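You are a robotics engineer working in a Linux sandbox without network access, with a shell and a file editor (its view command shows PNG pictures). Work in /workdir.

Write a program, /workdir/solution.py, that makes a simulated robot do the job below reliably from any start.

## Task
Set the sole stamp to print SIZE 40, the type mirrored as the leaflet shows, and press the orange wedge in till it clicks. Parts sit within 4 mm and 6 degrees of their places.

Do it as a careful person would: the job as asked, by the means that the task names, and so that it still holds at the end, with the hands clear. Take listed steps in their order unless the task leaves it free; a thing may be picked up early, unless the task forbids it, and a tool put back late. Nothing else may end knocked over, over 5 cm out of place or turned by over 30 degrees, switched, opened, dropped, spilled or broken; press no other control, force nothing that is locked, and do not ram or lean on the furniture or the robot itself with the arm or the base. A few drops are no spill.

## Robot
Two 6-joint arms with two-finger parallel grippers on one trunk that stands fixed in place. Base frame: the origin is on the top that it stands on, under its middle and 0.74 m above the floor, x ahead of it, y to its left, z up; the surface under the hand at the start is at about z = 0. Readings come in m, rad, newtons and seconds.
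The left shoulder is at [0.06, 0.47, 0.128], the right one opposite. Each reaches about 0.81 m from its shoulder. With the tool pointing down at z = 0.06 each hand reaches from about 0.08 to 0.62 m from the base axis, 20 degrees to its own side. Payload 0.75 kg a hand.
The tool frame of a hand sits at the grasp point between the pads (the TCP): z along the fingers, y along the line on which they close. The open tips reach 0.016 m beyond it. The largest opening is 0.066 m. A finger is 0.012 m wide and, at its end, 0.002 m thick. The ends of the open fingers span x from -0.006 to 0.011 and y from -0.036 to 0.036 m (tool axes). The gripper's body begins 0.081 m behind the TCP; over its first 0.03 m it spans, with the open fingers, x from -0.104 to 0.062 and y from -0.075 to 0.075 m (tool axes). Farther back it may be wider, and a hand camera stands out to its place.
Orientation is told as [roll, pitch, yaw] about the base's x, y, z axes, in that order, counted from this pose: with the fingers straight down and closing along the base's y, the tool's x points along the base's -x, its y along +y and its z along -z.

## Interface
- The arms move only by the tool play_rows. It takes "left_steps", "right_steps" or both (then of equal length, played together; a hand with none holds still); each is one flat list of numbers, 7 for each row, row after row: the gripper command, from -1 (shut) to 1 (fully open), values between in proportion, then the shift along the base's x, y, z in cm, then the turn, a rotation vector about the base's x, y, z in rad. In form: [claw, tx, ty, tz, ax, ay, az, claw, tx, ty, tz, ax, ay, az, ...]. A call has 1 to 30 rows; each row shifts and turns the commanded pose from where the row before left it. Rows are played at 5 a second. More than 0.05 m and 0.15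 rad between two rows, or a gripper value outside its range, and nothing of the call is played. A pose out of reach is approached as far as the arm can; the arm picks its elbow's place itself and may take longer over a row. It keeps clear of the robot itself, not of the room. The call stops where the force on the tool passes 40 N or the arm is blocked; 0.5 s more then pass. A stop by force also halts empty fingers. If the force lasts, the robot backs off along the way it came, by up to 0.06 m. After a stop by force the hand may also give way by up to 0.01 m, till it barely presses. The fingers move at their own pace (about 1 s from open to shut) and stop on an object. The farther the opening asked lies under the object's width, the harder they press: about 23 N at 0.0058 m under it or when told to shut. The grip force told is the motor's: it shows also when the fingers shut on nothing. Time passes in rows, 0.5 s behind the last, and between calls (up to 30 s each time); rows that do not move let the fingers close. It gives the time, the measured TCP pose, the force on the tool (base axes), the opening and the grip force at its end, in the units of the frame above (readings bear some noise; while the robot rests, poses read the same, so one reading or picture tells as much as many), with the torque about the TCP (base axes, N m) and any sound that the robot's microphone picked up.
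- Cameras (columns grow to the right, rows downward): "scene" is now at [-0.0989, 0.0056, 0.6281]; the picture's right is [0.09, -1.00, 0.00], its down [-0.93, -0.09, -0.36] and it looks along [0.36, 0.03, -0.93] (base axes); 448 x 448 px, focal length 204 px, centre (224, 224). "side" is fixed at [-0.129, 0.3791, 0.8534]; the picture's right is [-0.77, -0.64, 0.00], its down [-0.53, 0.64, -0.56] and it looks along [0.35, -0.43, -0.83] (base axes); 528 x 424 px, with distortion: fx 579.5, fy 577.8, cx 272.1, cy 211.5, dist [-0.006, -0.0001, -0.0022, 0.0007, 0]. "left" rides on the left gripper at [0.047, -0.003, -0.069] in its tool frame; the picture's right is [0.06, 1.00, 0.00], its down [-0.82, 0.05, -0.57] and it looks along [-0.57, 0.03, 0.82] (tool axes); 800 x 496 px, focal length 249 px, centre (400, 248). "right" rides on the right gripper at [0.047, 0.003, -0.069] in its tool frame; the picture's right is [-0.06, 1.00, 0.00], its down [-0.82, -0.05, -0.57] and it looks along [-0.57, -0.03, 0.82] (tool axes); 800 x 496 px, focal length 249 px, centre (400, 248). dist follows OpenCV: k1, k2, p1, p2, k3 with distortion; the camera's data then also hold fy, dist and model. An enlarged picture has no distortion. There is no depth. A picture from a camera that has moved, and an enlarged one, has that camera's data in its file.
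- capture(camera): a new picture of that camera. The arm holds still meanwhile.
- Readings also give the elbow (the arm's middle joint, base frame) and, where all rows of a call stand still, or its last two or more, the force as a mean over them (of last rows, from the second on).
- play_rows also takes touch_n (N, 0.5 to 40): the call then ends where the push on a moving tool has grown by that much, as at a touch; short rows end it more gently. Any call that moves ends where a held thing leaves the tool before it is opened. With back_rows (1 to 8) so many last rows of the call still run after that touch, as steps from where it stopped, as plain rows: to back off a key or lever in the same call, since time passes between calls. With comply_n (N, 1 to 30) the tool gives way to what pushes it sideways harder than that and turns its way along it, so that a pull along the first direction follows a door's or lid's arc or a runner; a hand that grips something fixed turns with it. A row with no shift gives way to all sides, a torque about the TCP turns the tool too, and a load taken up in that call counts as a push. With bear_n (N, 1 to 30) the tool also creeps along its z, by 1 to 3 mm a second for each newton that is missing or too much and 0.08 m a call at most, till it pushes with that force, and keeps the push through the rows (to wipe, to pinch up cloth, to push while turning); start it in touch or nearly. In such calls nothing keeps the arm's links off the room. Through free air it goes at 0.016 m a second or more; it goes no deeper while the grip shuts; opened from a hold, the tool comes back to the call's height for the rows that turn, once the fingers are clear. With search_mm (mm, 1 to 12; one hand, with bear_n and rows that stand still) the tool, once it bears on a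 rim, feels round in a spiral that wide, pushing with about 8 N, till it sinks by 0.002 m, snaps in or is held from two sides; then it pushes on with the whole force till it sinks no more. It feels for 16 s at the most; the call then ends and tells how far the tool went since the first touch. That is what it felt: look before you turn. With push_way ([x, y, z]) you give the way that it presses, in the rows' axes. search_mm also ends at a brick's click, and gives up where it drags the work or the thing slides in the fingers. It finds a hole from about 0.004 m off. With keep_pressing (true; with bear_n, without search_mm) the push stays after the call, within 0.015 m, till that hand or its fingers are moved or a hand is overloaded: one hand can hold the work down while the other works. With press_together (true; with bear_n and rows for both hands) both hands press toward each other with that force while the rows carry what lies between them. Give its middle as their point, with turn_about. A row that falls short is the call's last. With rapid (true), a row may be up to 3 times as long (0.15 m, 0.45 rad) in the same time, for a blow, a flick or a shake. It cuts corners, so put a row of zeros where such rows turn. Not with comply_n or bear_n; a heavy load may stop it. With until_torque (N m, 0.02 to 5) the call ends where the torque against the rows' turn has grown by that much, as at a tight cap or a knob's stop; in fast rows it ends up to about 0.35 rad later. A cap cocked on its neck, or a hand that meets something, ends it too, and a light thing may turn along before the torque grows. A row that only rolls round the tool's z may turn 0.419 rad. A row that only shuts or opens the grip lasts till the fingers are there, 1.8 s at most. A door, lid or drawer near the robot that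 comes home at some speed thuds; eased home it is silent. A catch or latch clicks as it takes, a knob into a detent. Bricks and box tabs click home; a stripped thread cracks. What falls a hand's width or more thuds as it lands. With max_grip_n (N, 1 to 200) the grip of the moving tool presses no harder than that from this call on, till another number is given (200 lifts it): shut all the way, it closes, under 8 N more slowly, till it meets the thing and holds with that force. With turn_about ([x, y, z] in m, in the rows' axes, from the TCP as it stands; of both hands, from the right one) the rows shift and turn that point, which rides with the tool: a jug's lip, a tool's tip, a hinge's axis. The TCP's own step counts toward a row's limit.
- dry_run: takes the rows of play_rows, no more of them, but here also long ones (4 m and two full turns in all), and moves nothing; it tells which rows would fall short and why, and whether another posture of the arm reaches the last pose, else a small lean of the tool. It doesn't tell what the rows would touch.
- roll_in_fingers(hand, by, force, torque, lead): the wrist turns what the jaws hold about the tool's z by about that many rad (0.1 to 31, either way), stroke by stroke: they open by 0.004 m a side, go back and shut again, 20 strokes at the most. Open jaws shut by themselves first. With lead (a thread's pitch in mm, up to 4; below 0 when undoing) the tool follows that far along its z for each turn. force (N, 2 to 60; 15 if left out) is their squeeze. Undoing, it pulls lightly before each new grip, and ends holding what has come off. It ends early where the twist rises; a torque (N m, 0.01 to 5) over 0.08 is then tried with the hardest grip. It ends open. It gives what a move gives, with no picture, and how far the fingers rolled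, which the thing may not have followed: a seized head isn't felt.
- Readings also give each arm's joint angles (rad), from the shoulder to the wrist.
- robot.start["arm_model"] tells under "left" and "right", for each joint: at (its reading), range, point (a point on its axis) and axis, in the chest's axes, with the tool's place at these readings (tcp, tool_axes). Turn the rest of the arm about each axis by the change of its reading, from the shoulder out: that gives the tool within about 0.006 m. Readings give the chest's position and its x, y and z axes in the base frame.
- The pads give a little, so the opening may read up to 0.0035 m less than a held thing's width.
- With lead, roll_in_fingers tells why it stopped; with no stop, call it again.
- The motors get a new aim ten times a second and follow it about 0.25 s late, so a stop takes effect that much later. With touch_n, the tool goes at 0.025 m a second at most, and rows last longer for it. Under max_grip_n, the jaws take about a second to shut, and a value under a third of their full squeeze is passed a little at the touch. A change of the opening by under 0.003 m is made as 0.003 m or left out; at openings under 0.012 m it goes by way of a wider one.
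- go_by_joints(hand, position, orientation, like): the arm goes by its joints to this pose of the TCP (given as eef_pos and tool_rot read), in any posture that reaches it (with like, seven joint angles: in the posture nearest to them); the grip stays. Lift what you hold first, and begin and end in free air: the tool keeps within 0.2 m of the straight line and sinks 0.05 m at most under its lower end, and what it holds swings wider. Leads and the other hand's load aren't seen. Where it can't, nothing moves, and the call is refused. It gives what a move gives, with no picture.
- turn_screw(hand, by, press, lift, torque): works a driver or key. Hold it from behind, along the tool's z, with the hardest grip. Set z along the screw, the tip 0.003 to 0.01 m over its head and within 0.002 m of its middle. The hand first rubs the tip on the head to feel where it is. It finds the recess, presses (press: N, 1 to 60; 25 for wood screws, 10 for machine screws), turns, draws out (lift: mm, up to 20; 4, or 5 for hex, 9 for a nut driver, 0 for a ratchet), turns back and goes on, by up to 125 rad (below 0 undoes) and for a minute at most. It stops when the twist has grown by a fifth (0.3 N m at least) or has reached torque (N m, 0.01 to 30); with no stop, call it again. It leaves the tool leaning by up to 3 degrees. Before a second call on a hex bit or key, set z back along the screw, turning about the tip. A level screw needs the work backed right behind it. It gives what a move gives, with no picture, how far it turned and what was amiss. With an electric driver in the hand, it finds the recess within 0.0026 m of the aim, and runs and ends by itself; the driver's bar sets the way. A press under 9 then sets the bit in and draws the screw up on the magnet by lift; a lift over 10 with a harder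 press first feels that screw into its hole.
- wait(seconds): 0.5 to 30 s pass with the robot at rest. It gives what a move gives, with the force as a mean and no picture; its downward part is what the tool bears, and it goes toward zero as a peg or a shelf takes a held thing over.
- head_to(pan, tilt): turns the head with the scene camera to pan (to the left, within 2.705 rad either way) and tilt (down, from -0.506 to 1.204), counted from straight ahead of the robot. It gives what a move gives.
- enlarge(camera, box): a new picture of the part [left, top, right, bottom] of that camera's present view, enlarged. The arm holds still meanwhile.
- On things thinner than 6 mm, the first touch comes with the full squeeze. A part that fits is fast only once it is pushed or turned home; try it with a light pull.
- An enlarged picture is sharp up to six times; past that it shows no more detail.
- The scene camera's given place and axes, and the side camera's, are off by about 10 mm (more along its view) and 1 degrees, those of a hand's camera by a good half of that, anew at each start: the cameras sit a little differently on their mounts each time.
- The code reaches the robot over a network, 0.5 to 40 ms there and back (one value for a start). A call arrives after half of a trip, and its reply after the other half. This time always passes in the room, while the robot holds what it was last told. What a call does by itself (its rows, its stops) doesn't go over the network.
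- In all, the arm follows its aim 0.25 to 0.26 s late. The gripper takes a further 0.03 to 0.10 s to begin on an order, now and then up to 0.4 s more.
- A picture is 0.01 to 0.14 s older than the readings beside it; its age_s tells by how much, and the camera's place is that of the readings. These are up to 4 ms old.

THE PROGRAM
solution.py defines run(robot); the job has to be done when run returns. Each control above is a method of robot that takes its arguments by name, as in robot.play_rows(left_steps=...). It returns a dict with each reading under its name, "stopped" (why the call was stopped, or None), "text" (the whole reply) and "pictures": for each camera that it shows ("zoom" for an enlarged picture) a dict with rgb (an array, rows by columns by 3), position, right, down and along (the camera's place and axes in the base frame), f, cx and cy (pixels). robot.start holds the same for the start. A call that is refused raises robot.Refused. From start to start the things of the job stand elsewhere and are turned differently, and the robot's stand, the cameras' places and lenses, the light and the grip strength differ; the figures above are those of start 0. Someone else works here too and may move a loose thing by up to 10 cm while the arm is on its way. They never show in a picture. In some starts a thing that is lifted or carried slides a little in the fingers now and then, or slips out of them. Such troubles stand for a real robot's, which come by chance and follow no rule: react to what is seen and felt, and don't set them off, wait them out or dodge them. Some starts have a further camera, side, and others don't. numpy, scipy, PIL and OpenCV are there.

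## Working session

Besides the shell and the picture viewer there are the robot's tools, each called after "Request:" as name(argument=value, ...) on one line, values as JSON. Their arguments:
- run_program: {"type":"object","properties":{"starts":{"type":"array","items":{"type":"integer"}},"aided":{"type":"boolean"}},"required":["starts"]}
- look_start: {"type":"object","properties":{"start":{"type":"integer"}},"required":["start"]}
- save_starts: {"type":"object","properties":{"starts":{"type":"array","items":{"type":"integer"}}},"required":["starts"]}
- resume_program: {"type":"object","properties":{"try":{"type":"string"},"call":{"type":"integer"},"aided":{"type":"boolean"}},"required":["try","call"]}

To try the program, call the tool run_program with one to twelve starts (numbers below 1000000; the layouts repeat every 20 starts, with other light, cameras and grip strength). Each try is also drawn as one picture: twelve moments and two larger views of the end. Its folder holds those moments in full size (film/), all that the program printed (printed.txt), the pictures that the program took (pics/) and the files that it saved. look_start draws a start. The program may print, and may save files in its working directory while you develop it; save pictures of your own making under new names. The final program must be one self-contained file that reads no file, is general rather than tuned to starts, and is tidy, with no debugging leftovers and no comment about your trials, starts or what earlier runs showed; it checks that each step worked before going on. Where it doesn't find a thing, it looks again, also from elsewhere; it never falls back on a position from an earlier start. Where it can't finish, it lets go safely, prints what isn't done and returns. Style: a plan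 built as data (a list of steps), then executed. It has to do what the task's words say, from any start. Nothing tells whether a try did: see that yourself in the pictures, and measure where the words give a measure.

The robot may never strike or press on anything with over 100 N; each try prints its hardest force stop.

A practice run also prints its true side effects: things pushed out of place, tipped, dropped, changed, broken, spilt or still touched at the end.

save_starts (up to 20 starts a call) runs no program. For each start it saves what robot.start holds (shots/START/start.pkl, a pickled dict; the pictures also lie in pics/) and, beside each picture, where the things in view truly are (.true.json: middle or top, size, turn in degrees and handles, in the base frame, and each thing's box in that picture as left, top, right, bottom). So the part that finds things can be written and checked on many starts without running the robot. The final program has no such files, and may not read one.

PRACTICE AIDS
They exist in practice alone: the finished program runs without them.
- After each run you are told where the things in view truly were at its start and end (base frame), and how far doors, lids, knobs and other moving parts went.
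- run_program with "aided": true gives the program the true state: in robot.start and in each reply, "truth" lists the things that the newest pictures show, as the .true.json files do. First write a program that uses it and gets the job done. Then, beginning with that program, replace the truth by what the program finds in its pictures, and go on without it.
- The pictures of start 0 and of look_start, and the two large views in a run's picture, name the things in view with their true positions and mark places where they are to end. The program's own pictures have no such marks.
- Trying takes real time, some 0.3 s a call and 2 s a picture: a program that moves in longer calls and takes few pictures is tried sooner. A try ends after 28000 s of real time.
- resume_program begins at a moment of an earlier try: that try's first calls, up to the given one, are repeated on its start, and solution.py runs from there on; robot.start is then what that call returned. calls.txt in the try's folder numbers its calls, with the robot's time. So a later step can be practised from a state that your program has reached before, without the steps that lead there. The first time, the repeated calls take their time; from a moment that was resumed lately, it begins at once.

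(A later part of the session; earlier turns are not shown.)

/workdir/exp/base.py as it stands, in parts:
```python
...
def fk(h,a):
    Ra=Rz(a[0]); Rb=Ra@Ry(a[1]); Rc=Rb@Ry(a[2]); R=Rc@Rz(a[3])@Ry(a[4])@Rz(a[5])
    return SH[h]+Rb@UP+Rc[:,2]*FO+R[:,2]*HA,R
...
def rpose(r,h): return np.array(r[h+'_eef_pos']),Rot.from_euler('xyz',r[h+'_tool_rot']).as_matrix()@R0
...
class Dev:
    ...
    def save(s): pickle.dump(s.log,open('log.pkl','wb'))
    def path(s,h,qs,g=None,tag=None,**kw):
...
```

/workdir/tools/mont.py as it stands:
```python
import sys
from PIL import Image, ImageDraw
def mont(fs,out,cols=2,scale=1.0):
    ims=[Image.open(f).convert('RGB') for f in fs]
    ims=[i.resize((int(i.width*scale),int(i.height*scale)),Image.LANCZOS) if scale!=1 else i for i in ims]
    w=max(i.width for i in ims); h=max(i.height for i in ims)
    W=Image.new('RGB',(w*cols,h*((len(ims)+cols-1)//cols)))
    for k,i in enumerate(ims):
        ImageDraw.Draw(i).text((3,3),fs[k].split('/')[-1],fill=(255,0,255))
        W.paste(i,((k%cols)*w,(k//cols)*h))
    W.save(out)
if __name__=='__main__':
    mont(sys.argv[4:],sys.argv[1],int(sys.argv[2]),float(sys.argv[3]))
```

```bash
cd /workdir; cat > /tmp/a.py <<'EOF'
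import sys; sys.path.insert(0,'exp')
from base import *
np.set_printoptions(precision=1,suppress=True,linewidth=200)
L=pickle.load(open(sys.argv[1]+'/log.pkl','rb'))
for e in L:
    if e['name']=='play_rows' and (e['tag'] is None or e['n']%9==0):
        h=[k for k in e['kw'] if k.endswith('steps')][0][:-6]
        r=e['r']; p,R=rpose(r,h); pc,Rc=fk(h,e['qc'][h])
        print(e['n'],h[0],p*1000,np.degrees(r[h+'_tool_rot']),'err',(p-pc)*1000,'rot',Rot.from_matrix(R@Rc.T).as_rotvec()*1000,r[h+'_ft_force'],len(e['kw'][h+'_steps'])//7,round(r['clock']-L[e['n']-1]['r'].get('clock',0),1) if 'clock' in L[e['n']-1]['r'] else '')
EOF
python3 /tmp/a.py runs/005_start0
```

```text
1 l [200.9 348.7 256.9] [-0.4 -0.2  0. ] err [ 0.9 -1.3  6.9] rot [-7. -4. -0.] [0.9, -3.6, 3.5] 6 1.8
2 r [ 199.3 -350.6  258.4] [ 0.6 -0.2  0. ] err [-0.7 -0.6  8.4] rot [10. -3.  0.] [1.8, 3.5, 4.2] 10 2.5
3 r [ 198.8 -350.9  257.7] [ 0.6 -0.1  0. ] err [-1.2 -0.9  7.7] rot [10. -2.  0.] [2.8, 3.8, 4.0] 6 1.7
5 r [ 198.5 -351.1  257.5] [ 0.6 -0.1  0.1] err [-1.5 -1.1  7.5] rot [10. -2.  2.] [1.5, 3.8, 3.7] 6 
7 r [ 198.7 -351.5  257.3] [0.6 0.  0.2] err [-1.3 -1.5  7.3] rot [11.  0.  4.] [1.9, 3.5, 3.1] 6 
9 r [ 198.6 -351.5  257. ] [0.6 0.  0.1] err [-1.4 -1.5  7. ] rot [11.  0.  2.] [1.7, 1.1, 3.6] 6 
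11 r [ 198.6 -351.8  256.8] [0.7 0.1 0.2] err [-1.4 -1.8  6.8] rot [12.  2.  4.] [3.2, 2.0, 2.8] 6 
13 r [244.9  16.9 212. ] [ 0.7  0.8 50.9] err [-2.1 -4.1 -2. ] rot [ -2.8  18.9 -12.1] [-5.1, -14.1, -5.6] 13 
14 r [266.2 -19.6 115.9] [ -4.1   5.8 -68.3] err [-3.7 -1.  -8.1] rot [-34.5 -10.5   8.3] [5.8, 11.6, 0.8] 18 4.2
16 r [296.9 -70.1 148.2] [  6.3  16.7 -50.2] err [-2.3 -1.5 -5.1] rot [-25.5  -4.3 -10.3] [6.1, 8.0, 0.2] 5 
18 r [299.1 -31.5 123.6] [  7.2   2.  -30.6] err [-1.1 -6.8 -0.9] rot [ -8.3  -5.2 -10.7] [-3.9, -7.7, -0.7] 6 
20 r [324.1  -2.1 140.5] [  2.3  10.3 -10.8] err [-4.1 -2.1 -1.6] rot [-6.  -4.5 -2.5] [-8.2, -13.0, -3.6] 5 
22 r [253.6  13.6 153.4] [  3.  -20.3   9.3] err [-0.4 -0.3 -7.8] rot [-15.1   8.6   3.1] [3.6, 12.2, 2.1] 8 
24 r [271.5  13.3 172.6] [ 6.8 -5.7 28. ] err [-2.9 -3.2 -2.1] rot [-3.1  7.8 -3.2] [-5.2, -12.1, -3.9] 6 
26 r [265.3  20.3 152. ] [  6.3 -22.3  47.2] err [ 1.3 -2.1 -8.7] rot [-13.5  25.2  -2.8] [5.7, 10.9, 1.6] 6 
28 r [264.5  46.4 132.6] [ 6.2 -1.8 66.8] err [-4.5 -2.7 -1.3] rot [-9.7 24.9 -2.5] [-7.2, -15.0, -3.9] 6 
30 r [236.6  38.3 160.1] [-3.3 -3.9 85.9] err [  1.2  -0.7 -10.6] rot [-25.2  34.1  -6. ] [5.1, 16.1, 2.7] 5 
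32 r [252.5  23.6 184.1] [  6.1  -9.7 105.2] err [ -2.4  -0.9 -14. ] rot [-45.4  42.9  -0.1] [-0.8, -0.6, -4.7] 5 
34 r [209.6  41.2 189.3] [ -3.9  -6.9 124.5] err [ 0.3  0.6 -9.7] rot [-39.9  33.1  -5.2] [5.4, 15.0, 3.7] 5 
36 r [185.7  46.3 192.7] [ -2.   -1.2 144. ] err [ 1.1 -2.9 -0.6] rot [-36.2  27.2  -9.1] [-3.5, -15.0, -4.4] 5 
38 r [243.1  26.1 143.7] [  6.8 -26.8 162.7] err [-1.1 -3.1 -1.1] rot [-39.9  20.8   0.6] [-7.0, -11.8, -2.1] 7 
40 r [193.5  14.  168.4] [   2.1  -10.1 -177.3] err [ 0.4 -1.  -8. ] rot [-57.1  17.3  -1.4] [5.0, 13.8, 4.3] 6 
42 r [243.6  20.8 213.2] [ 0.7  0.7 52.4] err [-3.4 -0.2 -0.8] rot [-2.1 16.8 13.9] [-6.0, -14.6, -5.8] 17 
43 r [293.1  21.5 118.1] [ 0.2 -0.1  0.5] err [-3.9  0.5  4.1] rot [ 4. -2.  9.] [-1.3, -2.2, 1.2] 9 2.4
45 r [293.   21.  112.8] [0.1 0.  0.3] err [ 0.9 -2.3 -1.2] rot [ 2.  0. -5.] [3.0, 5.8, 2.2] 1 0.7
54 r [285.4  24.1 110.1] [0.1 0.  1.2] err [-4.2 -0.4 -3.9] rot [2. 0. 6.] [4.2, 9.1, 1.8] 1 
63 r [299.   17.4 111.3] [-0.2 -0.2 -0.3] err [-5.3  0.  -2.7] rot [-4. -4. 10.] [1.5, 4.2, 1.2] 1 
81 r [296.3  15.7  97.8] [-1.8  0.8 -0.3] err [-0.5 -4.9 -5.3] rot [-14.    5.3  -4.8] [-4.3, -9.5, -3.1] 1 0.7
90 r [296.1  17.1 105. ] [-0.8  0.6 -0.3] err [ -0.9  -4.  -14.5] rot [-23.   14.4  -4.9] [3.2, 7.4, -1.6] 1 0.7
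99 r [297.   17.7 116.9] [ 0.6 -0.4 -0.3] err [-0.  -3.4 -2.6] rot [ 1.  -2.7 -5. ] [-1.2, -2.5, -0.8] 1 0.7
135 r [285.3  22.5 112.7] [1.2 3.1 0. ] err [-0.9 -3.7 -1.7] rot [-5.1 -0.  -1. ] [-1.3, -2.6, 1.0] 1 0.8
144 r [292.8  18.8 112. ] [0.2 0.9 0. ] err [-2.  -3.2 -2. ] rot [-1.2  4.2 -0.1] [-3.5, -6.3, -1.4] 1 
153 r [305.5  13.8 111.9] [-1.2 -2.7  0.1] err [-2.3 -2.  -2.5] rot [5.1 7.  2.1] [-0.1, 0.6, 0.4] 1 
162 r [293.8  13.2 111.1] [-1.5  0.6  0. ] err [-0.1 -1.3 -3. ] rot [ 6.4 -4.6  0.2] [3.9, 7.6, 2.8] 1 0.7
171 r [294.   14.5 112.6] [-1.2  0.6  0. ] err [-0.9 -2.2 -1.5] rot [0.6 0.6 0.1] [0.2, 2.5, 1.7] 1 0.7
180 r [299.6  26.7 111.9] [ 2.3 -1.   0. ] err [-1.6 -2.9 -2.3] rot [-3.2  3.9  0.4] [0.0, 0.5, 1.5] 1 0.7
189 r [296.   17.5 111.2] [-0.4  0.1 -0.3] err [-1.  -3.5 -2.8] rot [-7.   2.1  7. ] [-3.9, -10.6, -2.6] 1 
216 r [295.5  18.9 110.4] [-0.1  0.2  0.3] err [-1.5 -2.1 -3.6] rot [-2.  4.  5.] [1.2, 1.0, 1.2] 1 0.7
218 r [249.6  21.4 205.9] [-0.8  0.3  0.1] err [ 2.6  0.4 -8.1] rot [-14.   6.   2.] [-2.9, -8.2, -5.3] 4 
219 r [ 199.6 -350.8  258.6] [ 0.7 -0.1  0.1] err [-0.4 -0.8  8.6] rot [12. -2.  2.] [0.8, 3.9, 3.5] 13 3.1
220 l [199.9 351.2 255. ] [-0.4 -0.1  0. ] err [-0.1  1.2  5. ] rot [-7. -2. -0.] [1.0, -0.2, 0.1] 6 1.7
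222 l [199.9 351.2 255. ] [-0.4 -0.1  0. ] err [-0.1  1.2  5. ] rot [-7. -2. -0.] [-0.1, 0.6, -0.2] 6 
224 l [199.9 351.2 254.9] [-0.4 -0.1  0. ] err [-0.1  1.2  4.9] rot [-7. -2. -0.] [0.9, -2.1, 1.2] 6 
226 l [199.9 351.2 254.9] [-0.4 -0.1  0. ] err [-0.1  1.2  4.9] rot [-7. -2. -0.] [-0.3, 0.6, -0.3] 6 
228 l [199.9 351.2 254.9] [-0.4 -0.1  0. ] err [-0.1  1.2  4.9] rot [-7. -2. -0.] [-0.3, 0.2, -0.9] 6 
230 l [248.2  25.5 214.2] [ -0.3   0.5 -51. ] err [1.2 4.5 0.2] rot [ 3.9  9.5 10. ] [-4.3, 10.6, -5.2] 12 
231 l [209.7  14.9 158.7] [ -5.9 -14.4 177.7] err [3.3 0.5 2.3] rot [25.2  8.6 11.6] [0.8, -0.6, 2.0] 19 4.3
233 l [247.5  13.8 175.3] [  -5.9  -22.2 -163.7] err [-0.3  1.8 -3.1] rot [ 32.   21.3 -10.2] [-5.8, 8.5, -2.2] 5 
235 l [181.9 -20.9 138.4] [  -0.6   17.2 -144.9] err [ 0.7  2.  -0.6] rot [16.3 23.4  2.5] [0.2, 1.5, 1.4] 8 
237 l [200.2 -33.5 130.7] [  -0.5    3.3 -125.7] err [-2.3  3.3 -3.6] rot [25.9 27.1 -7.3] [-3.2, 11.5, -1.4] 6 
239 l [225.2  13.5 175.2] [   5.    -4.1 -106.2] err [  0.1  -1.2 -11.1] rot [ 30.5  28.6 -10.8] [4.2, -12.1, 2.6] 5 
241 l [233.5   5.7 152. ] [  4.4  -4.2 -86.9] err [-2.2  2.7 -2.9] rot [ 10.3  22.5 -11. ] [-3.7, 9.1, -1.4] 5 
243 l [228.5  40.7 174. ] [  2.1 -22.8 -67.9] err [-2.5 -0.4 -7.2] rot [ 18.5  16.4 -19.3] [2.5, -8.1, 0.9] 6 
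245 l [268.    2.1 197.7] [ -1.6  -6.2 -48.4] err [-3.1  2.2 -4.6] rot [  3.7  12.6 -15. ] [-5.2, 12.0, -4.8] 6 
247 l [291.5  10.6 181.6] [ -5.   -9.5 -29. ] err [ -1.7  -2.5 -12.9] rot [ 15.7  12.  -12.3] [6.2, -12.3, 2.3] 5 
249 l [328.8  26.6 174.6] [-5.5 12.4 -8.9] err [-0.3  1.7 -3.6] rot [ 4.   0.8 -3. ] [-9.5, 12.2, -4.5] 7 
251 l [292.8  26.4 150.4] [ 2.5  3.7 10.5] err [  1.2   0.4 -12.6] rot [18.7  6.1 -2.8] [7.5, -12.8, 2.9] 5 
253 l [306.9  74.5 154.2] [-6.1  0.9 29.5] err [-1.4 -1.6 -9.7] rot [17.9  1.6 -9.4] [5.8, -8.9, 1.1] 5 
255 l [263.7  60.  149.8] [ -5.2 -11.4  49.2] err [-0.   3.1 -0.8] rot [ 15.9 -10.1  -2. ] [-1.5, 5.2, -1.1] 5 
257 l [277.8  93.5 118.7] [ 2.4  2.4 68.4] err [-1.  -0.4 -7.7] rot [37.4 -2.5 -6.7] [5.0, -9.1, -0.4] 6 
259 l [248.   25.2 211.8] [ -0.7   0.7 -51. ] err [ 1.   4.2 -2.2] rot [ 1.9 16.9 10.1] [-5.2, 10.6, -4.8] 16 
260 l [292.8  20.3 114.2] [-0.3 -0.4 -0.8] err [-4.2 -0.7  0.2] rot [ -5.  -7. -14.] [0.3, -2.1, 2.6] 9 2.3
261 l [249.5  20.7 198. ] [ 1.6  0.4 -0.2] err [  2.5  -0.3 -16. ] rot [28.   7.  -3.1] [0.6, -0.7, -3.8] 4 1.4
262 l [200.1 348.7 254.6] [-0.4 -0.4  0. ] err [ 0.1 -1.3  4.6] rot [-7. -7. -0.] [1.6, -3.3, 2.9] 12 2.9
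```

```bash
cd /workdir; P=runs/005_start0/pics; python3 tools/mont.py /tmp/a.png 2 1 $P/004_zoom.png $P/006_zoom.png $P/008_zoom.png $P/010_zoom.png $P/221_zoom.png $P/225_zoom.png; cat $P/004_zoom.json
```

```text
Traceback (most recent call last):
  File "/workdir/tools/mont.py", line 13, in <module>
    mont(sys.argv[4:],sys.argv[1],int(sys.argv[2]),float(sys.argv[3]))
    ~~~~^^^^^^^^^^^^^^^^^^^^^^^^^^^^^^^^^^^^^^^^^^^^^^^^^^^^^^^^^^^^^^
  File "/workdir/tools/mont.py", line 4, in mont
    ims=[Image.open(f).convert('RGB') for f in fs]
         ~~~~~~~~~~^^^
FileNotFoundError: [Errno 2] No such file or directory: 'runs/005_start0/pics/004_zoom.png'
cat: runs/005_start0/pics/004_zoom.json: No such file or directory
```

View /tmp/a.png

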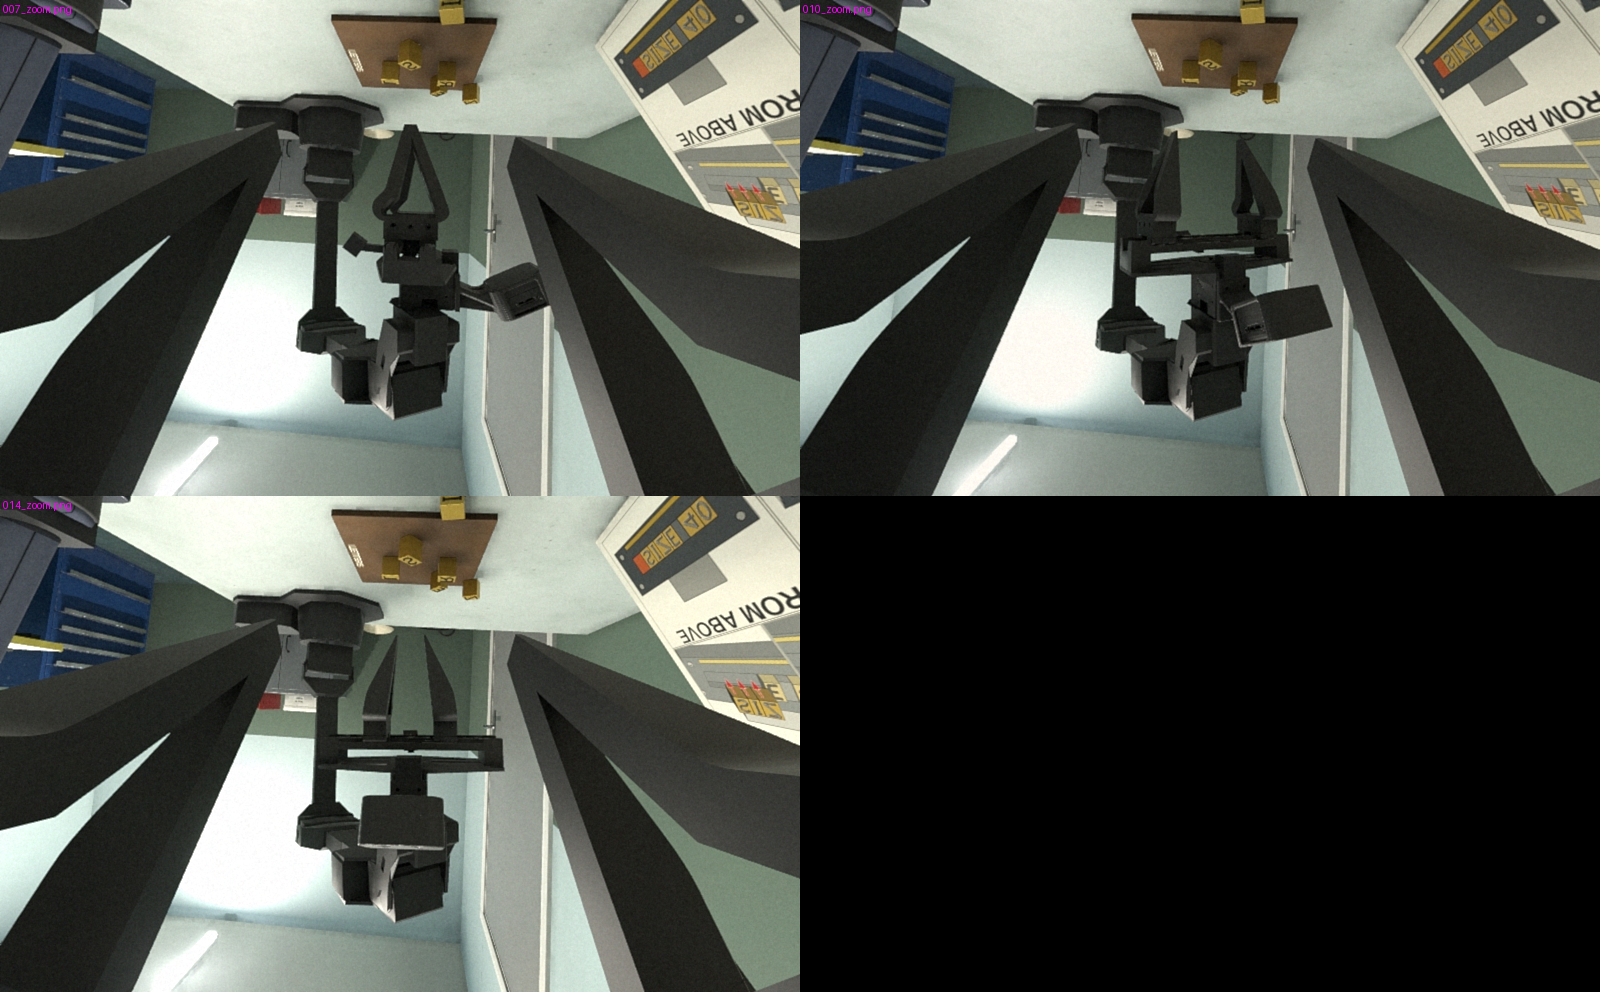

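```bash
cd /workdir; rm -f /tmp/*.png; ls runs/005_start0/pics/*.png | xargs -n1 basename | tr '\n' ' '; du -sh runs/*; df -h /workdir /tmp
```

```text
000_left.png 000_right.png 000_scene.png 000_side.png 005_zoom.png 007_zoom.png 009_zoom.png 012_zoom.png 014_zoom.png 018_zoom.png 021_zoom.png 023_zoom.png 025_zoom.png 028_zoom.png 030_zoom.png 032_zoom.png 035_zoom.png 037_zoom.png 039_zoom.png 041_zoom.png 044_zoom.png 046_zoom.png 048_zoom.png 059_zoom.png 062_zoom.png 065_zoom.png 069_zoom.png 072_zoom.png 075_zoom.png 079_zoom.png 083_zoom.png 091_zoom.png 094_zoom.png 097_zoom.png 101_zoom.png 104_zoom.png 107_zoom.png 111_zoom.png 115_zoom.png 123_zoom.png 126_zoom.png 129_zoom.png 133_zoom.png 136_zoom.png 139_zoom.png 143_zoom.png 147_zoom.png 155_zoom.png 158_zoom.png 161_zoom.png 165_zoom.png 168_zoom.png 171_zoom.png 174_zoom.png 179_zoom.png 186_zoom.png 190_zoom.png 193_zoom.png 196_zoom.png 199_zoom.png 202_zoom.png 206_zoom.png 210_zoom.png 218_zoom.png 221_zoom.png 224_zoom.png 227_zoom.png 230_zoom.png 234_zoom.png 237_zoom.png 241_zoom.png 246_zoom.png 248_zoom.png 250_zoom.png 253_zoom.png 255_zoom.png 259_zoom.png 261_zoom.png 263_zoom.png 265_zoom.png 267_zoom.png 269_zoom.png 272_zoom.png 274_zoom.png 276_zoom.png 278_zoom.png 280_zoom.png 282_zoom.png 285_zoom.png 287_zoom.png 6.9M	runs/002_start0
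14M	runs/003_start0
8.3M	runs/004_start0
47M	runs/005_start0
48M	runs/005_start5
Filesystem      Size  Used Avail Use% Mounted on
/dev/vda        252G  1.6G   80G   2% /
/dev/vda        252G  1.6G   80G   2% /
```

```bash
cd /workdir; P=runs/005_start0/pics; python3 tools/mont.py /tmp/a.png 2 1 $P/005_zoom.png $P/007_zoom.png $P/009_zoom.png $P/012_zoom.png $P/246_zoom.png $P/250_zoom.png; cat $P/005_zoom.json
```

```text
{"position": [0.1517, -0.349, 0.3263], "right": [0.0603, 0.9981, 0.0093], "down": [0.8158, -0.0546, 0.5756], "along": [0.5751, -0.0271, -0.8176], "f": 829.2, "cx": 400.0, "cy": 392.8, "age_s": 0.049}
```

View /tmp/a.png

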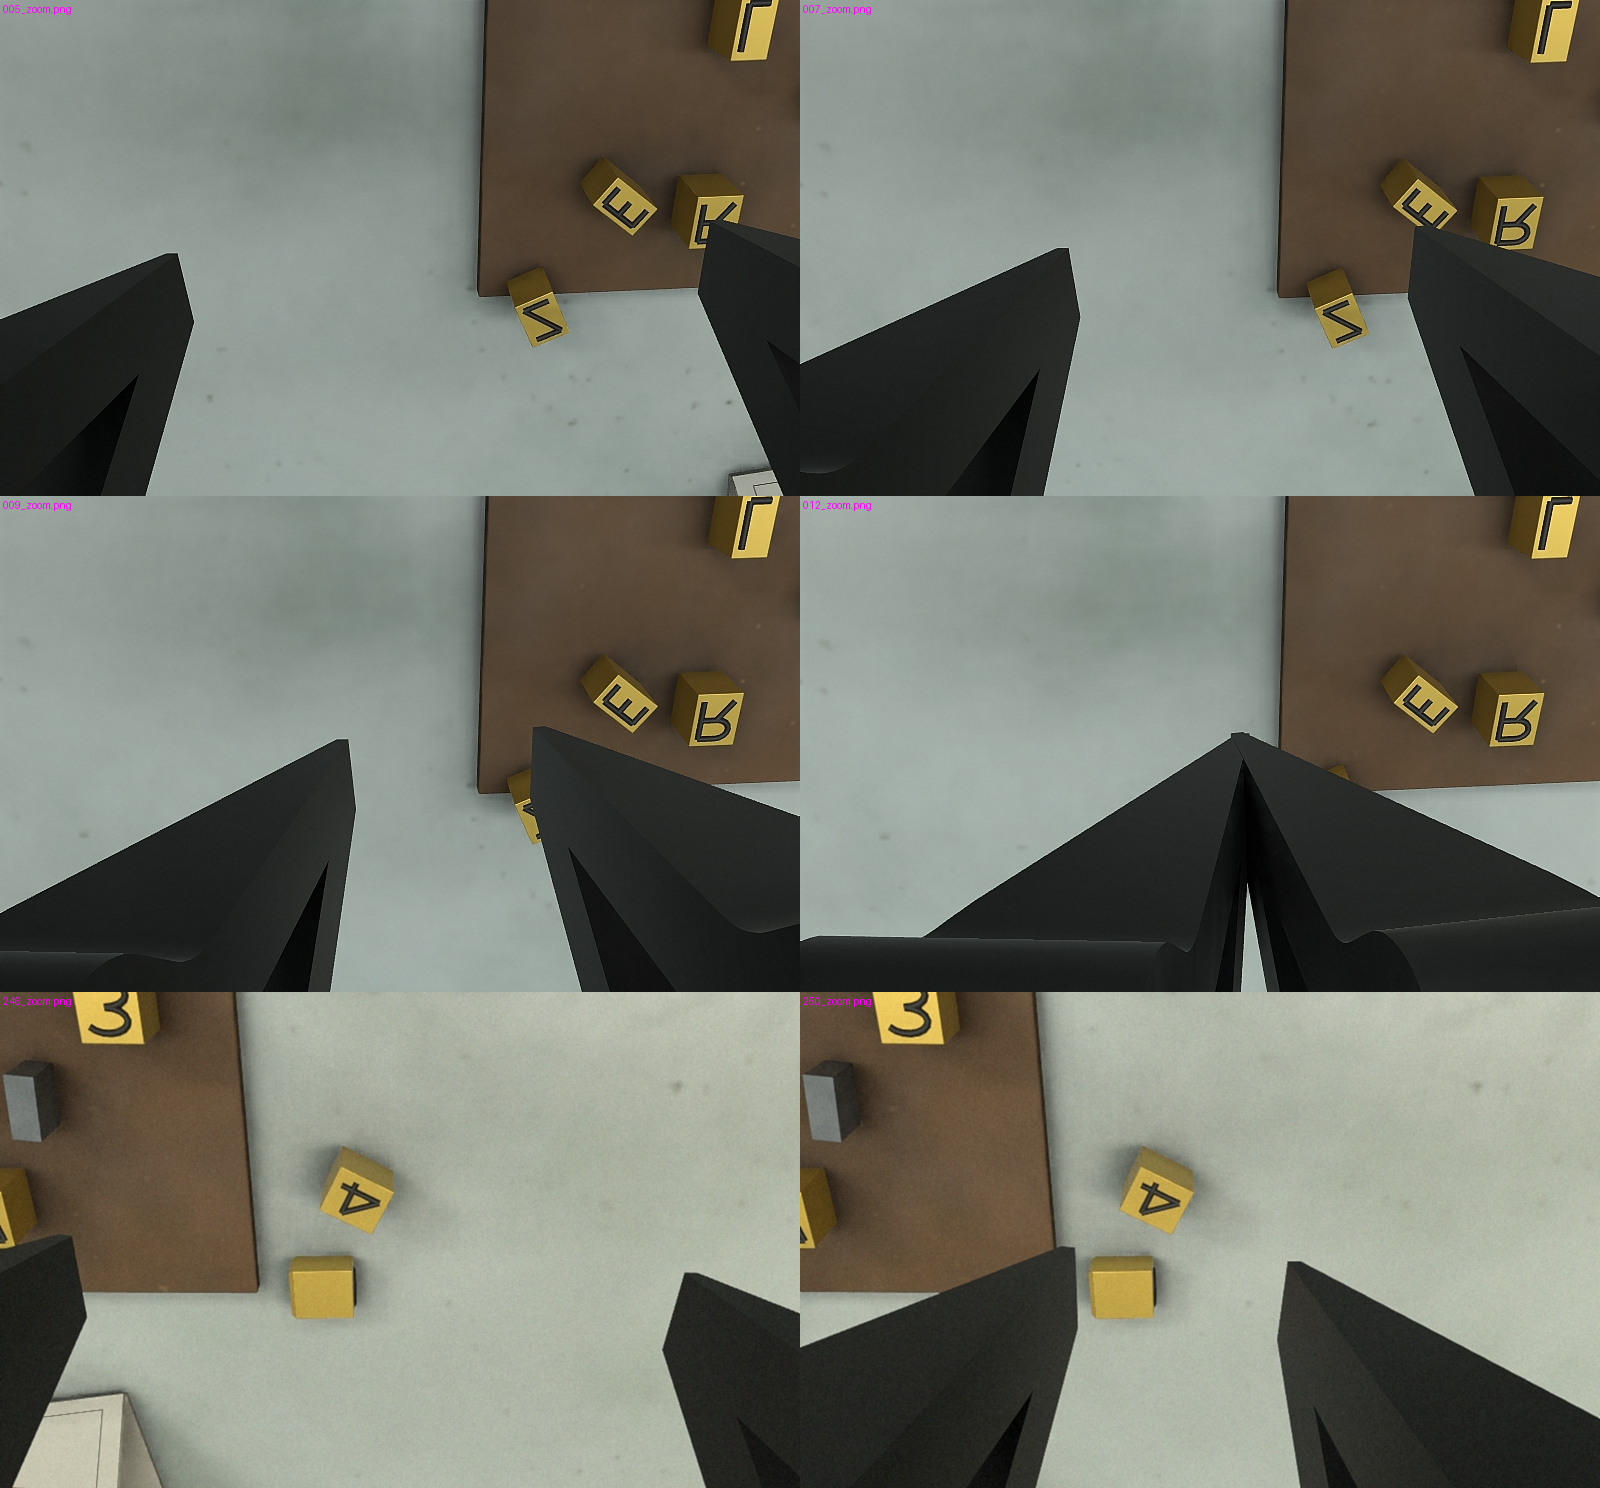

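```bash
cd /workdir; cat > tools/load.py <<'EOF'
import glob, json, pickle, os
import numpy as np
from PIL import Image
def loadpic(f):
    d=json.load(open(f[:-4]+'.json'))
    d={k:(np.array(v) if isinstance(v,list) else v) for k,v in d.items()}
    d['rgb']=np.array(Image.open(f).convert('RGB')); d['file']=f
    return d
def picfiles(run):
    return [f for f in sorted(glob.glob(run+'/pics/*.png'),key=lambda f:int(os.path.basename(f).split('_')[0])) if not os.path.basename(f).startswith('000_')]
def loadlog(run):
    L=pickle.load(open(run+'/log.pkl','rb')); fs=picfiles(run); k=0; last=None
    for e in L:
        if 'left_eef_pos' in e['r']: last=e['r']
        e['state']=last
        if e['name'] in('enlarge','capture') and e['r'].get('pictures'): e['file']=fs[k] if k<len(fs) else None; k+=1
    return L
EOF
cat > /tmp/a.py <<'EOF'
import sys; sys.path.insert(0,'tools')
from load import *
import cv2
np.set_printoptions(precision=1,suppress=True,linewidth=200)
p=loadpic('runs/003_start0/pics/012_zoom.png')
uv=np.array([(326,48),(487,23),(537,423),(392,443),(386,101),(444,93),(483,378),(429,385),(476,89),(489,87),(525,372),(512,374),(354,69),(466,51),(513,408),(410,422)],float)
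K=np.array([[p['f'],0,p['cx']],[0,p['f'],p['cy']],[0,0,1]])
for W in (56,58,60,62,64,66):
    obj=np.array([(85,W/2,0),(85,-W/2,0),(-85,-W/2,0),(-85,W/2,0)],float)
    ok,r,t=cv2.solvePnP(obj,uv[:4],K,None)
    e=cv2.projectPoints(obj,r,t,K,None)[0][:,0]-uv[:4]
    print(W,np.abs(e).max())
    if W in(60,62,64):
        H=cv2.getPerspectiveTransform(uv[:4].astype('f'),obj[:,:2].astype('f'))
        print(cv2.perspectiveTransform(uv[None],H)[0].tolist().__repr__()[:0],cv2.perspectiveTransform(uv[None],H)[0].T)
EOF
python3 /tmp/a.py
```

```text
56 8.93202415666451
58 6.519610223361042
60 4.070677828636747
 [[ 85.   85.  -85.  -85.   61.2  60.9 -60.9 -60.6  60.5  60.5 -60.9 -60.9  75.4  75.7 -76.5 -76.4]
 [ 30.  -30.  -30.   30.   11.  -10.9 -10.7  11.3 -22.9 -27.8 -27.8 -22.5  21.  -21.  -21.1  21.3]]
62 1.6497159514599389
 [[ 85.   85.  -85.  -85.   61.2  60.9 -60.9 -60.6  60.5  60.5 -60.9 -60.9  75.4  75.7 -76.5 -76.4]
 [ 31.  -31.  -31.   31.   11.4 -11.2 -11.   11.7 -23.7 -28.7 -28.7 -23.2  21.7 -21.7 -21.8  22. ]]
64 0.867485801306259
 [[ 85.   85.  -85.  -85.   61.2  60.9 -60.9 -60.6  60.5  60.5 -60.9 -60.9  75.4  75.7 -76.5 -76.4]
 [ 32.  -32.  -32.   32.   11.8 -11.6 -11.4  12.1 -24.4 -29.6 -29.6 -24.   22.4 -22.4 -22.5  22.7]]
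66 3.3128610835387917
```

```bash
cd /workdir; cat > src/a_geometry.py <<'EOF'
import itertools
from dataclasses import dataclass, field

import cv2
import numpy as np
from scipy.optimize import least_squares
from scipy.spatial import ConvexHull
from scipy.spatial.transform import Rotation

MM = 0.001
DEG = np.pi / 180
X, Y, Z = np.eye(3)


# ---------------------------------------------------------------- rigid poses

def rot(vector):
    return cv2.Rodrigues(np.asarray(vector, float))[0]


def rotvec(R):
    return Rotation.from_matrix(R[:3, :3]).as_rotvec()


def pose(R=None, p=(0, 0, 0)):
    T = np.eye(4)
    if R is not None:
        T[:3, :3] = R
    T[:3, 3] = p
    return T


def inv(T):
    return pose(T[:3, :3].T, -T[:3, :3].T @ T[:3, 3])


def apply(T, points):
    return np.asarray(points) @ T[:3, :3].T + T[:3, 3]


def nudged(T, change):
    """T turned about its own origin by change[3:] and shifted by change[:3]."""
    return pose(rot(change[3:]) @ T[:3, :3], T[:3, 3] + change[:3])


def shifted(T, shift):
    return pose(T[:3, :3], T[:3, 3] + shift)


def difference(A, B):
    """The change for which nudged(B, change) is A."""
    return np.r_[A[:3, 3] - B[:3, 3], rotvec(A[:3, :3] @ B[:3, :3].T)]


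def norm(v):
    return float(np.linalg.norm(v))


def unit(v):
    return v / np.maximum(np.linalg.norm(v, axis=-1, keepdims=True), 1e-12)


def angle(a, b):
    return float(np.arccos(np.clip(unit(a) @ unit(b), -1, 1)))


def wrap(a):
    return (a + np.pi) % (2 * np.pi) - np.pi


def turn_onto(a, b):
    """The shortest rotation that takes direction a to direction b."""
    return rot(unit(np.cross(a, b)) * angle(a, b))


def box_corners(low, high):
    return np.array(list(itertools.product(*zip(low, high))), float)


class Solid:
    """A convex body: its corners, face planes and sharp edges."""

    def __init__(self, points):
        points = np.asarray(points, float)
        hull = ConvexHull(points)
        self.corners = points[hull.vertices]
        planes = []
        for plane in hull.equations:
            if not any(plane[:3] @ other[:3] > 0.9999 for other in planes):
                planes.append(plane)
        self.planes = np.array(planes)
        on = np.abs(self.heights(self.corners)) < 2e-5
        self.edges, self.edge_faces = [], []
        for i, j in itertools.combinations(range(len(self.corners)), 2):
            faces = np.flatnonzero(on[i] & on[j])
            if len(faces) == 2:
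                self.edges.append(self.corners[[i, j]])
                self.edge_faces.append(faces)
        self.edges, self.edge_faces = np.array(self.edges), np.array(self.edge_faces)

    def heights(self, points):
        return points @ self.planes[:, :3].T + self.planes[:, 3]

    def distance(self, points):
        """Distance of points from the body, or a little less; below zero inside."""
        return self.heights(points).max(axis=-1)

    def hides(self, eye, points, margin=0.0):
        """Which points the body, grown by margin, covers as seen from eye."""
        start = self.heights(eye) - margin
        slope = self.heights(points) - margin - start
        with np.errstate(divide="ignore", invalid="ignore"):
            cross = -start / slope
        enter = np.where(slope < 0, cross, -np.inf).max(axis=1)
        leave = np.where(slope >= 0, cross, np.inf).min(axis=1)
        return np.maximum(enter, 0) < np.minimum(leave, 1)
EOF
cat > /tmp/hcal.py <<'EOF'
import sys; sys.path.insert(0,'tools'); sys.path.insert(0,'exp')
from load import *
exec(open('src/a_geometry.py').read())
np.set_printoptions(precision=2,suppress=True,linewidth=200)
def camT(p): 
    R=np.c_[p['right'],p['down'],p['along']]; U,_,V=np.linalg.svd(R); return pose(U@V,p['position'])
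def proj(p,P): return P[...,:2]/P[...,2:]*p['f']+[p['cx']-0.5,p['cy']-0.5]
names=['W','sx0','sx1','sy0','sy1','yx0','yx1','yy0','yy1','H','D','yz','tx','ty','tz']
g0=np.array([32,-60.9,60.9,-11.7,11.7,-60.7,60.7,-29.6,-24.2,27,14,0.2,30,62,-5.])
def segs(g):
    W,sx0,sx1,sy0,sy1,yx0,yx1,yy0,yy1,H,D,yz,tx,ty,tz=g
    S=[]
    def rect(x0,x1,y0,y1,z,kind):
        c=[(x0,y0,z),(x1,y0,z),(x1,y1,z),(x0,y1,z)]
        for i,n in enumerate([(0,-1,0),(1,0,0),(0,1,0),(-1,0,0)]): S.append((c[i],c[(i+1)%4],kind,n))
    rect(-85,85,-W,W,0,'top'); rect(sx0,sx1,sy0,sy1,0,'rim'); rect(yx0,yx1,yy0,yy1,yz,'yel'); rect(-85,85,-W,W,-H,'foot'); rect(sx0,sx1,sy0,sy1,-D,'floor')
    return S
def sample(g,n=24):
    P=[];Tn=[];K=[];N=[];I=[]
    for i,(a,b,k,nn) in enumerate(segs(g)):
        a=np.array(a,float);b=np.array(b,float); m=n if i%2==0 else n//3
        for t in np.linspace(0.12,0.88,m): P.append(a+(b-a)*t);Tn.append(unit(b-a));K.append(k);N.append(nn);I.append(i)
    return np.array(P)*MM,np.array(Tn),np.array(K),np.array(N,float),np.array(I)
def measure(p,T,g,reach,kinds):
    P,Tn,K,N,I=sample(g); eye=inv(T)[:3,3]
    face=np.einsum('ij,ij->i',unit(eye-P),N)
    ok=np.isin(K,kinds)&~((K=='foot')&((face<0.15)|((N[:,1]>0)&(abs(P[:,0])<0.05))))&~((K=='floor')&(face>-0.15))&~((K=='top')&(face>-0.02)&(face<0.06))&~((K=='rim')&(face<0.02)&(face>-0.1))
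    t=(0-P[:,2])/(eye[2]-P[:,2]); Q=P+(eye-P)*t[:,None]
    ok&=~((K=='floor')&((abs(Q[:,0])>0.06)|(abs(Q[:,1])>0.0105)))
    u=proj(p,apply(T,P)); d=unit(proj(p,apply(T,P+Tn*1e-4))-u); n=np.c_[-d[:,1],d[:,0]]
    s=np.arange(-reach-3,reach+4.)
    im=p['f32']; prof=0
    for tt in(-2,0,2):
        m=(u[:,None]+n[:,None]*s[None,:,None]+d[:,None]*tt).astype('f'); prof=prof+cv2.remap(im,m,None,cv2.INTER_LINEAR)/3
    G=np.linalg.norm(prof[:,2:]-prof[:,:-2],axis=2); s=s[1:-1]
    sc=np.sqrt(G)*np.exp(-0.5*(s/(reach*0.8))**2); pk=(G[:,1:-1]>=G[:,2:])&(G[:,1:-1]>=G[:,:-2]); sc=sc[:,1:-1]*pk
    k=sc.argmax(1)+1; r=np.arange(len(k)); a,b,c=G[r,k-1],G[r,k],G[r,k+1]
    off=s[k]+0.5*(a-c)/np.minimum(a-2*b+c,-1e-6)
    H,Wd=im.shape[:2]; ok&=(u[:,0]>5)&(u[:,0]<Wd-5)&(u[:,1]>5)&(u[:,1]<H-5)&(b>4)
    ui=np.clip(u.astype(int),0,[Wd-1,H-1]); ok&=~p['fing'][ui[:,1],ui[:,0]]
    return ok,u+n*off[:,None],n
def resid(p,T,g,M):
    ok,tg,n=M; P=sample(g)[0][ok]; return np.einsum('ij,ij->i',proj(p,apply(T,P))-tg[ok],n[ok])
def prep(p):
    p['f32']=cv2.GaussianBlur(p['rgb'].astype('f'),(0,0),0.7); p['fing']=np.zeros(p['rgb'].shape[:2],bool)
def init(p,T):
    im=p['f32']; yel=(np.minimum(im[...,0],im[...,1])-im[...,2])/(im.sum(2)/3+20)
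    n,lab,st,ce=cv2.connectedComponentsWithStats((yel>0.4).astype('u1'))
    c=proj(p,apply(T,np.array([0,-0.027,0])))
    best=None
    for i in range(1,n):
        if st[i,4]<150: continue
        pts=np.argwhere(lab==i)[:,::-1].astype('f'); (cx,cy),(a,b),an=cv2.minAreaRect(pts)
        if max(a,b)>7*min(a,b) and norm(ce[i]-c)<140 and(best is None or max(a,b)>best[0]): best=(max(a,b),pts)
    if best is None: return None
    pts=best[1]; m=pts.mean(0); d=np.linalg.svd(pts-m,full_matrices=False)[2][0]; t=(pts-m)@d
    E=np.array([m+d*t.min(),m+d*t.max()]); Pm=np.array([(-0.0607,-0.027,0),(0.0607,-0.027,0)]); U=proj(p,apply(T,Pm))
    if (U[1]-U[0])@d<0: E=E[::-1]
    f=lambda x:np.r_[(proj(p,apply(nudged(T,x),Pm))-E).ravel(),x[:3]/[0.02,0.02,0.002],x[3:]/0.03]
    return nudged(T,least_squares(f,np.zeros(6)).x)
def fit(p,T,g,reaches=(10,6,4,3,2,2),kinds=('top','rim','yel')):
    for reach in reaches:
        M=measure(p,T,g,reach,kinds); ok,tg,n=M; P=sample(g)[0][ok]
        f=lambda x:np.einsum('ij,ij->i',proj(p,apply(nudged(T,x),P))-tg[ok],n[ok])
        r=least_squares(f,np.zeros(6),loss='cauchy',f_scale=reach*0.2,x_scale=[1e-3]*3+[1e-2]*3); T=nudged(T,r.x)
    return T,np.mean(abs(r.fun)<0.7),ok.sum()
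def draw(p,T,g):
    im=p['rgb'].copy()
    for a,b,k,n in segs(g):
        u=proj(p,apply(T,np.array([a,b],float)*MM)); cv2.line(im,*[tuple((x*16).astype(int)) for x in u],(255,0,0),1,cv2.LINE_AA,4)
    return im
if __name__=='__main__':
    out={}
    for run in sys.argv[1:]:
        L=loadlog(run); th=[t for t in L[0]['r']['truth'] if t['name']=='type holder'][0]
        Rh=rot(Z*th['yaw']*DEG); Th=pose(Rh,np.array(th['centre'])+Rh@[0,-0.015,0.013]); res=[]
        for e in L:
            if e['tag'] and(e['tag']=='holder' or e['tag'][0]=='stepholder'):
                p=loadpic(e['file']); prep(p); C=camT(p); T=init(p,inv(C)@Th)
                if T is None: print('none',e['n']); continue
                T,q,n=fit(p,T,g0); d=difference(Th@inv(T),C)
                print(e['n'],e['kw']['camera'],e['tag'],round(q,2),n,d[:3]*1000,d[3:]/DEG)
                res.append(dict(n=e['n'],T=T,q=q,file=e['file'],tag=e['tag'],Th=Th))
        pickle.dump(res,open(run+'/hfit.pkl','wb'))
EOF
python3 /tmp/hcal.py runs/005_start0 runs/005_start5 | grep -v stepholder
```

```text
15 right holder 0.78 147 [-5.53 -1.77 10.85] [2.45 1.79 1.22]
17 right holder 0.57 99 [161.14  56.59 -57.59] [-2.96 42.62 24.72]
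none 19
21 right holder 0.91 132 [ -2.64 -12.55   5.99] [3.74 1.39 1.81]
23 right holder 1.0 135 [-7.73 -7.85  5.59] [-0.19  1.57  1.53]
25 right holder 0.86 182 [  1.53 -11.21   8.55] [1.5  1.98 2.1 ]
27 right holder 0.88 165 [ -2.43 -11.64   5.6 ] [0.85 0.34 0.95]
29 right holder 0.82 190 [  7.35 -10.42   6.09] [2.3  1.96 2.16]
31 right holder 0.89 192 [ 8.4  -7.47  7.17] [1.45 2.31 2.35]
33 right holder 0.86 192 [ 6.8  -9.19  4.51] [3.13 0.92 1.67]
35 right holder 0.91 164 [6.04 0.16 6.44] [1.03 1.21 1.89]
37 right holder 0.91 135 [ 6.95 -9.09  2.29] [4.05 1.9  2.23]
39 right holder 0.99 123 [8.68 3.87 3.41] [2.93 1.44 1.25]
41 right holder 0.58 88 [-157.14  -15.57  -53.71] [ 12.25 -45.37 -10.12]
232 left holder 0.68 117 [112.57  32.22 -76.09] [ 0.12 33.27  8.26]
234 left holder 0.73 101 [ 94.05  24.7  -76.74] [-0.19 26.83  3.25]
236 left holder 0.76 153 [-14.16  17.14   3.9 ] [-1.   -6.91 -2.83]
none 238
240 left holder 0.83 168 [10.88  7.13 -0.11] [ 2.47 -0.03 -2.08]
242 left holder 0.81 168 [11.96  7.82  0.21] [ 2.58  0.41 -2.13]
244 left holder 0.8 189 [ 9.38 10.68 -3.97] [ 1.99 -0.7  -2.04]
246 left holder 0.47 128 [-122.1   -60.74  -53.76] [ 22.67 -28.39  -5.37]
248 left holder 0.55 132 [ 187.65   40.11 -112.29] [-8.97 65.3  -2.28]
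250 left holder 0.81 140 [ 7.35 -6.13 -2.49] [ 5.72  1.59 -2.45]
252 left holder 0.99 148 [ 5.16  6.75 -3.25] [ 2.99  1.   -2.26]
254 left holder 0.86 99 [ 6.8   1.77 -1.18] [ 4.35  1.95 -2.36]
256 left holder 0.86 115 [ 7.94  7.31 -2.46] [ 2.87  1.49 -1.61]
258 left holder 0.94 103 [ 7.05 -0.75 -2.02] [ 4.55  2.96 -2.37]
15 right holder 0.54 92 [108.36 -30.76 -16.77] [11.3  37.2   4.17]
17 right holder 0.71 107 [ 29.04 -23.91 -24.57] [9.63 5.81 2.23]
19 right holder 0.63 93 [ 32.27 -27.68 -17.38] [11.89  8.06  3.23]
21 right holder 0.8 140 [ 4.55 -0.57  1.83] [ 1.96  1.3  -1.29]
23 right holder 0.99 148 [3.88 5.79 4.2 ] [ 0.45  2.28 -1.16]
25 right holder 0.93 177 [2.76 3.8  4.12] [ 1.44  2.44 -1.23]
27 right holder 0.89 191 [1.04 5.22 3.15] [ 1.2   2.25 -1.19]
29 right holder 0.99 168 [-2.66  5.44  3.76] [ 1.14  2.1  -1.6 ]
31 right holder 0.96 189 [-4.27  2.98  1.36] [ 1.24  1.9  -1.36]
33 right holder 0.95 182 [-4.85  0.53  0.25] [ 1.42  2.26 -1.2 ]
35 right holder 0.98 152 [-2.16  3.89  3.04] [-0.06  2.92 -1.05]
37 right holder 0.93 122 [-8.06 -2.15 -1.33] [ 1.14  1.77 -1.27]
39 right holder 0.63 115 [135.76 -53.09 -75.99] [12.85 33.76  3.39]
none 41
232 left holder 0.46 112 [ 117.84  -61.78 -108.11] [32.28 25.78 15.66]
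234 left holder 0.57 120 [110.38 -62.33 -89.23] [18.64 27.4   1.41]
236 left holder 0.64 120 [-31.08  70.16  22.99] [-20.58  -9.66  -4.18]
none 238
240 left holder 0.8 160 [ 2.16 -2.7   1.21] [ 0.69 -2.86  0.35]
242 left holder 0.63 118 [-66.37  47.17 -24.7 ] [-11.32 -19.81  -1.26]
244 left holder 0.98 130 [-0.08  0.8   0.28] [ 0.71 -2.86 -0.2 ]
246 left holder 0.73 103 [-122.3    89.74  -49.32] [-18.12 -28.76  -1.87]
248 left holder 0.68 81 [-58.6   43.49 -23.36] [ -9.64 -17.52  -0.78]
250 left holder 0.78 156 [-16.63 -28.24  -1.65] [ 8.81 -6.39  1.16]
252 left holder 0.86 170 [-1.67 -2.99 -3.52] [ 2.2  -2.72  0.81]
254 left holder 0.74 140 [-2.36 -2.19 -2.69] [ 2.25 -2.44  0.06]
256 left holder 0.95 165 [-4.64 -1.51 -2.27] [ 0.85 -3.26 -0.03]
258 left holder 0.83 119 [-4.82 -6.51 -2.49] [ 3.55 -2.95 -0.05]
```

```bash
cd /workdir; cat > /tmp/a.py <<'EOF'
import sys; sys.path.insert(0,'/tmp')
from hcal import *
res=pickle.load(open('runs/005_start0/hfit.pkl','rb'))
ims=[]
for r in res:
    if r['n'] in(15,17,25,31,41,232,244,246,252):
        p=loadpic(r['file']); ims.append(cv2.resize(draw(p,r['T'],g0),None,fx=0.66,fy=0.66,interpolation=cv2.INTER_AREA))
Image.fromarray(np.vstack([np.hstack(ims[i:i+3]) for i in(0,3,6)])).save('/tmp/a.png')
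EOF
python3 /tmp/a.py
```

```text
(no output)
```

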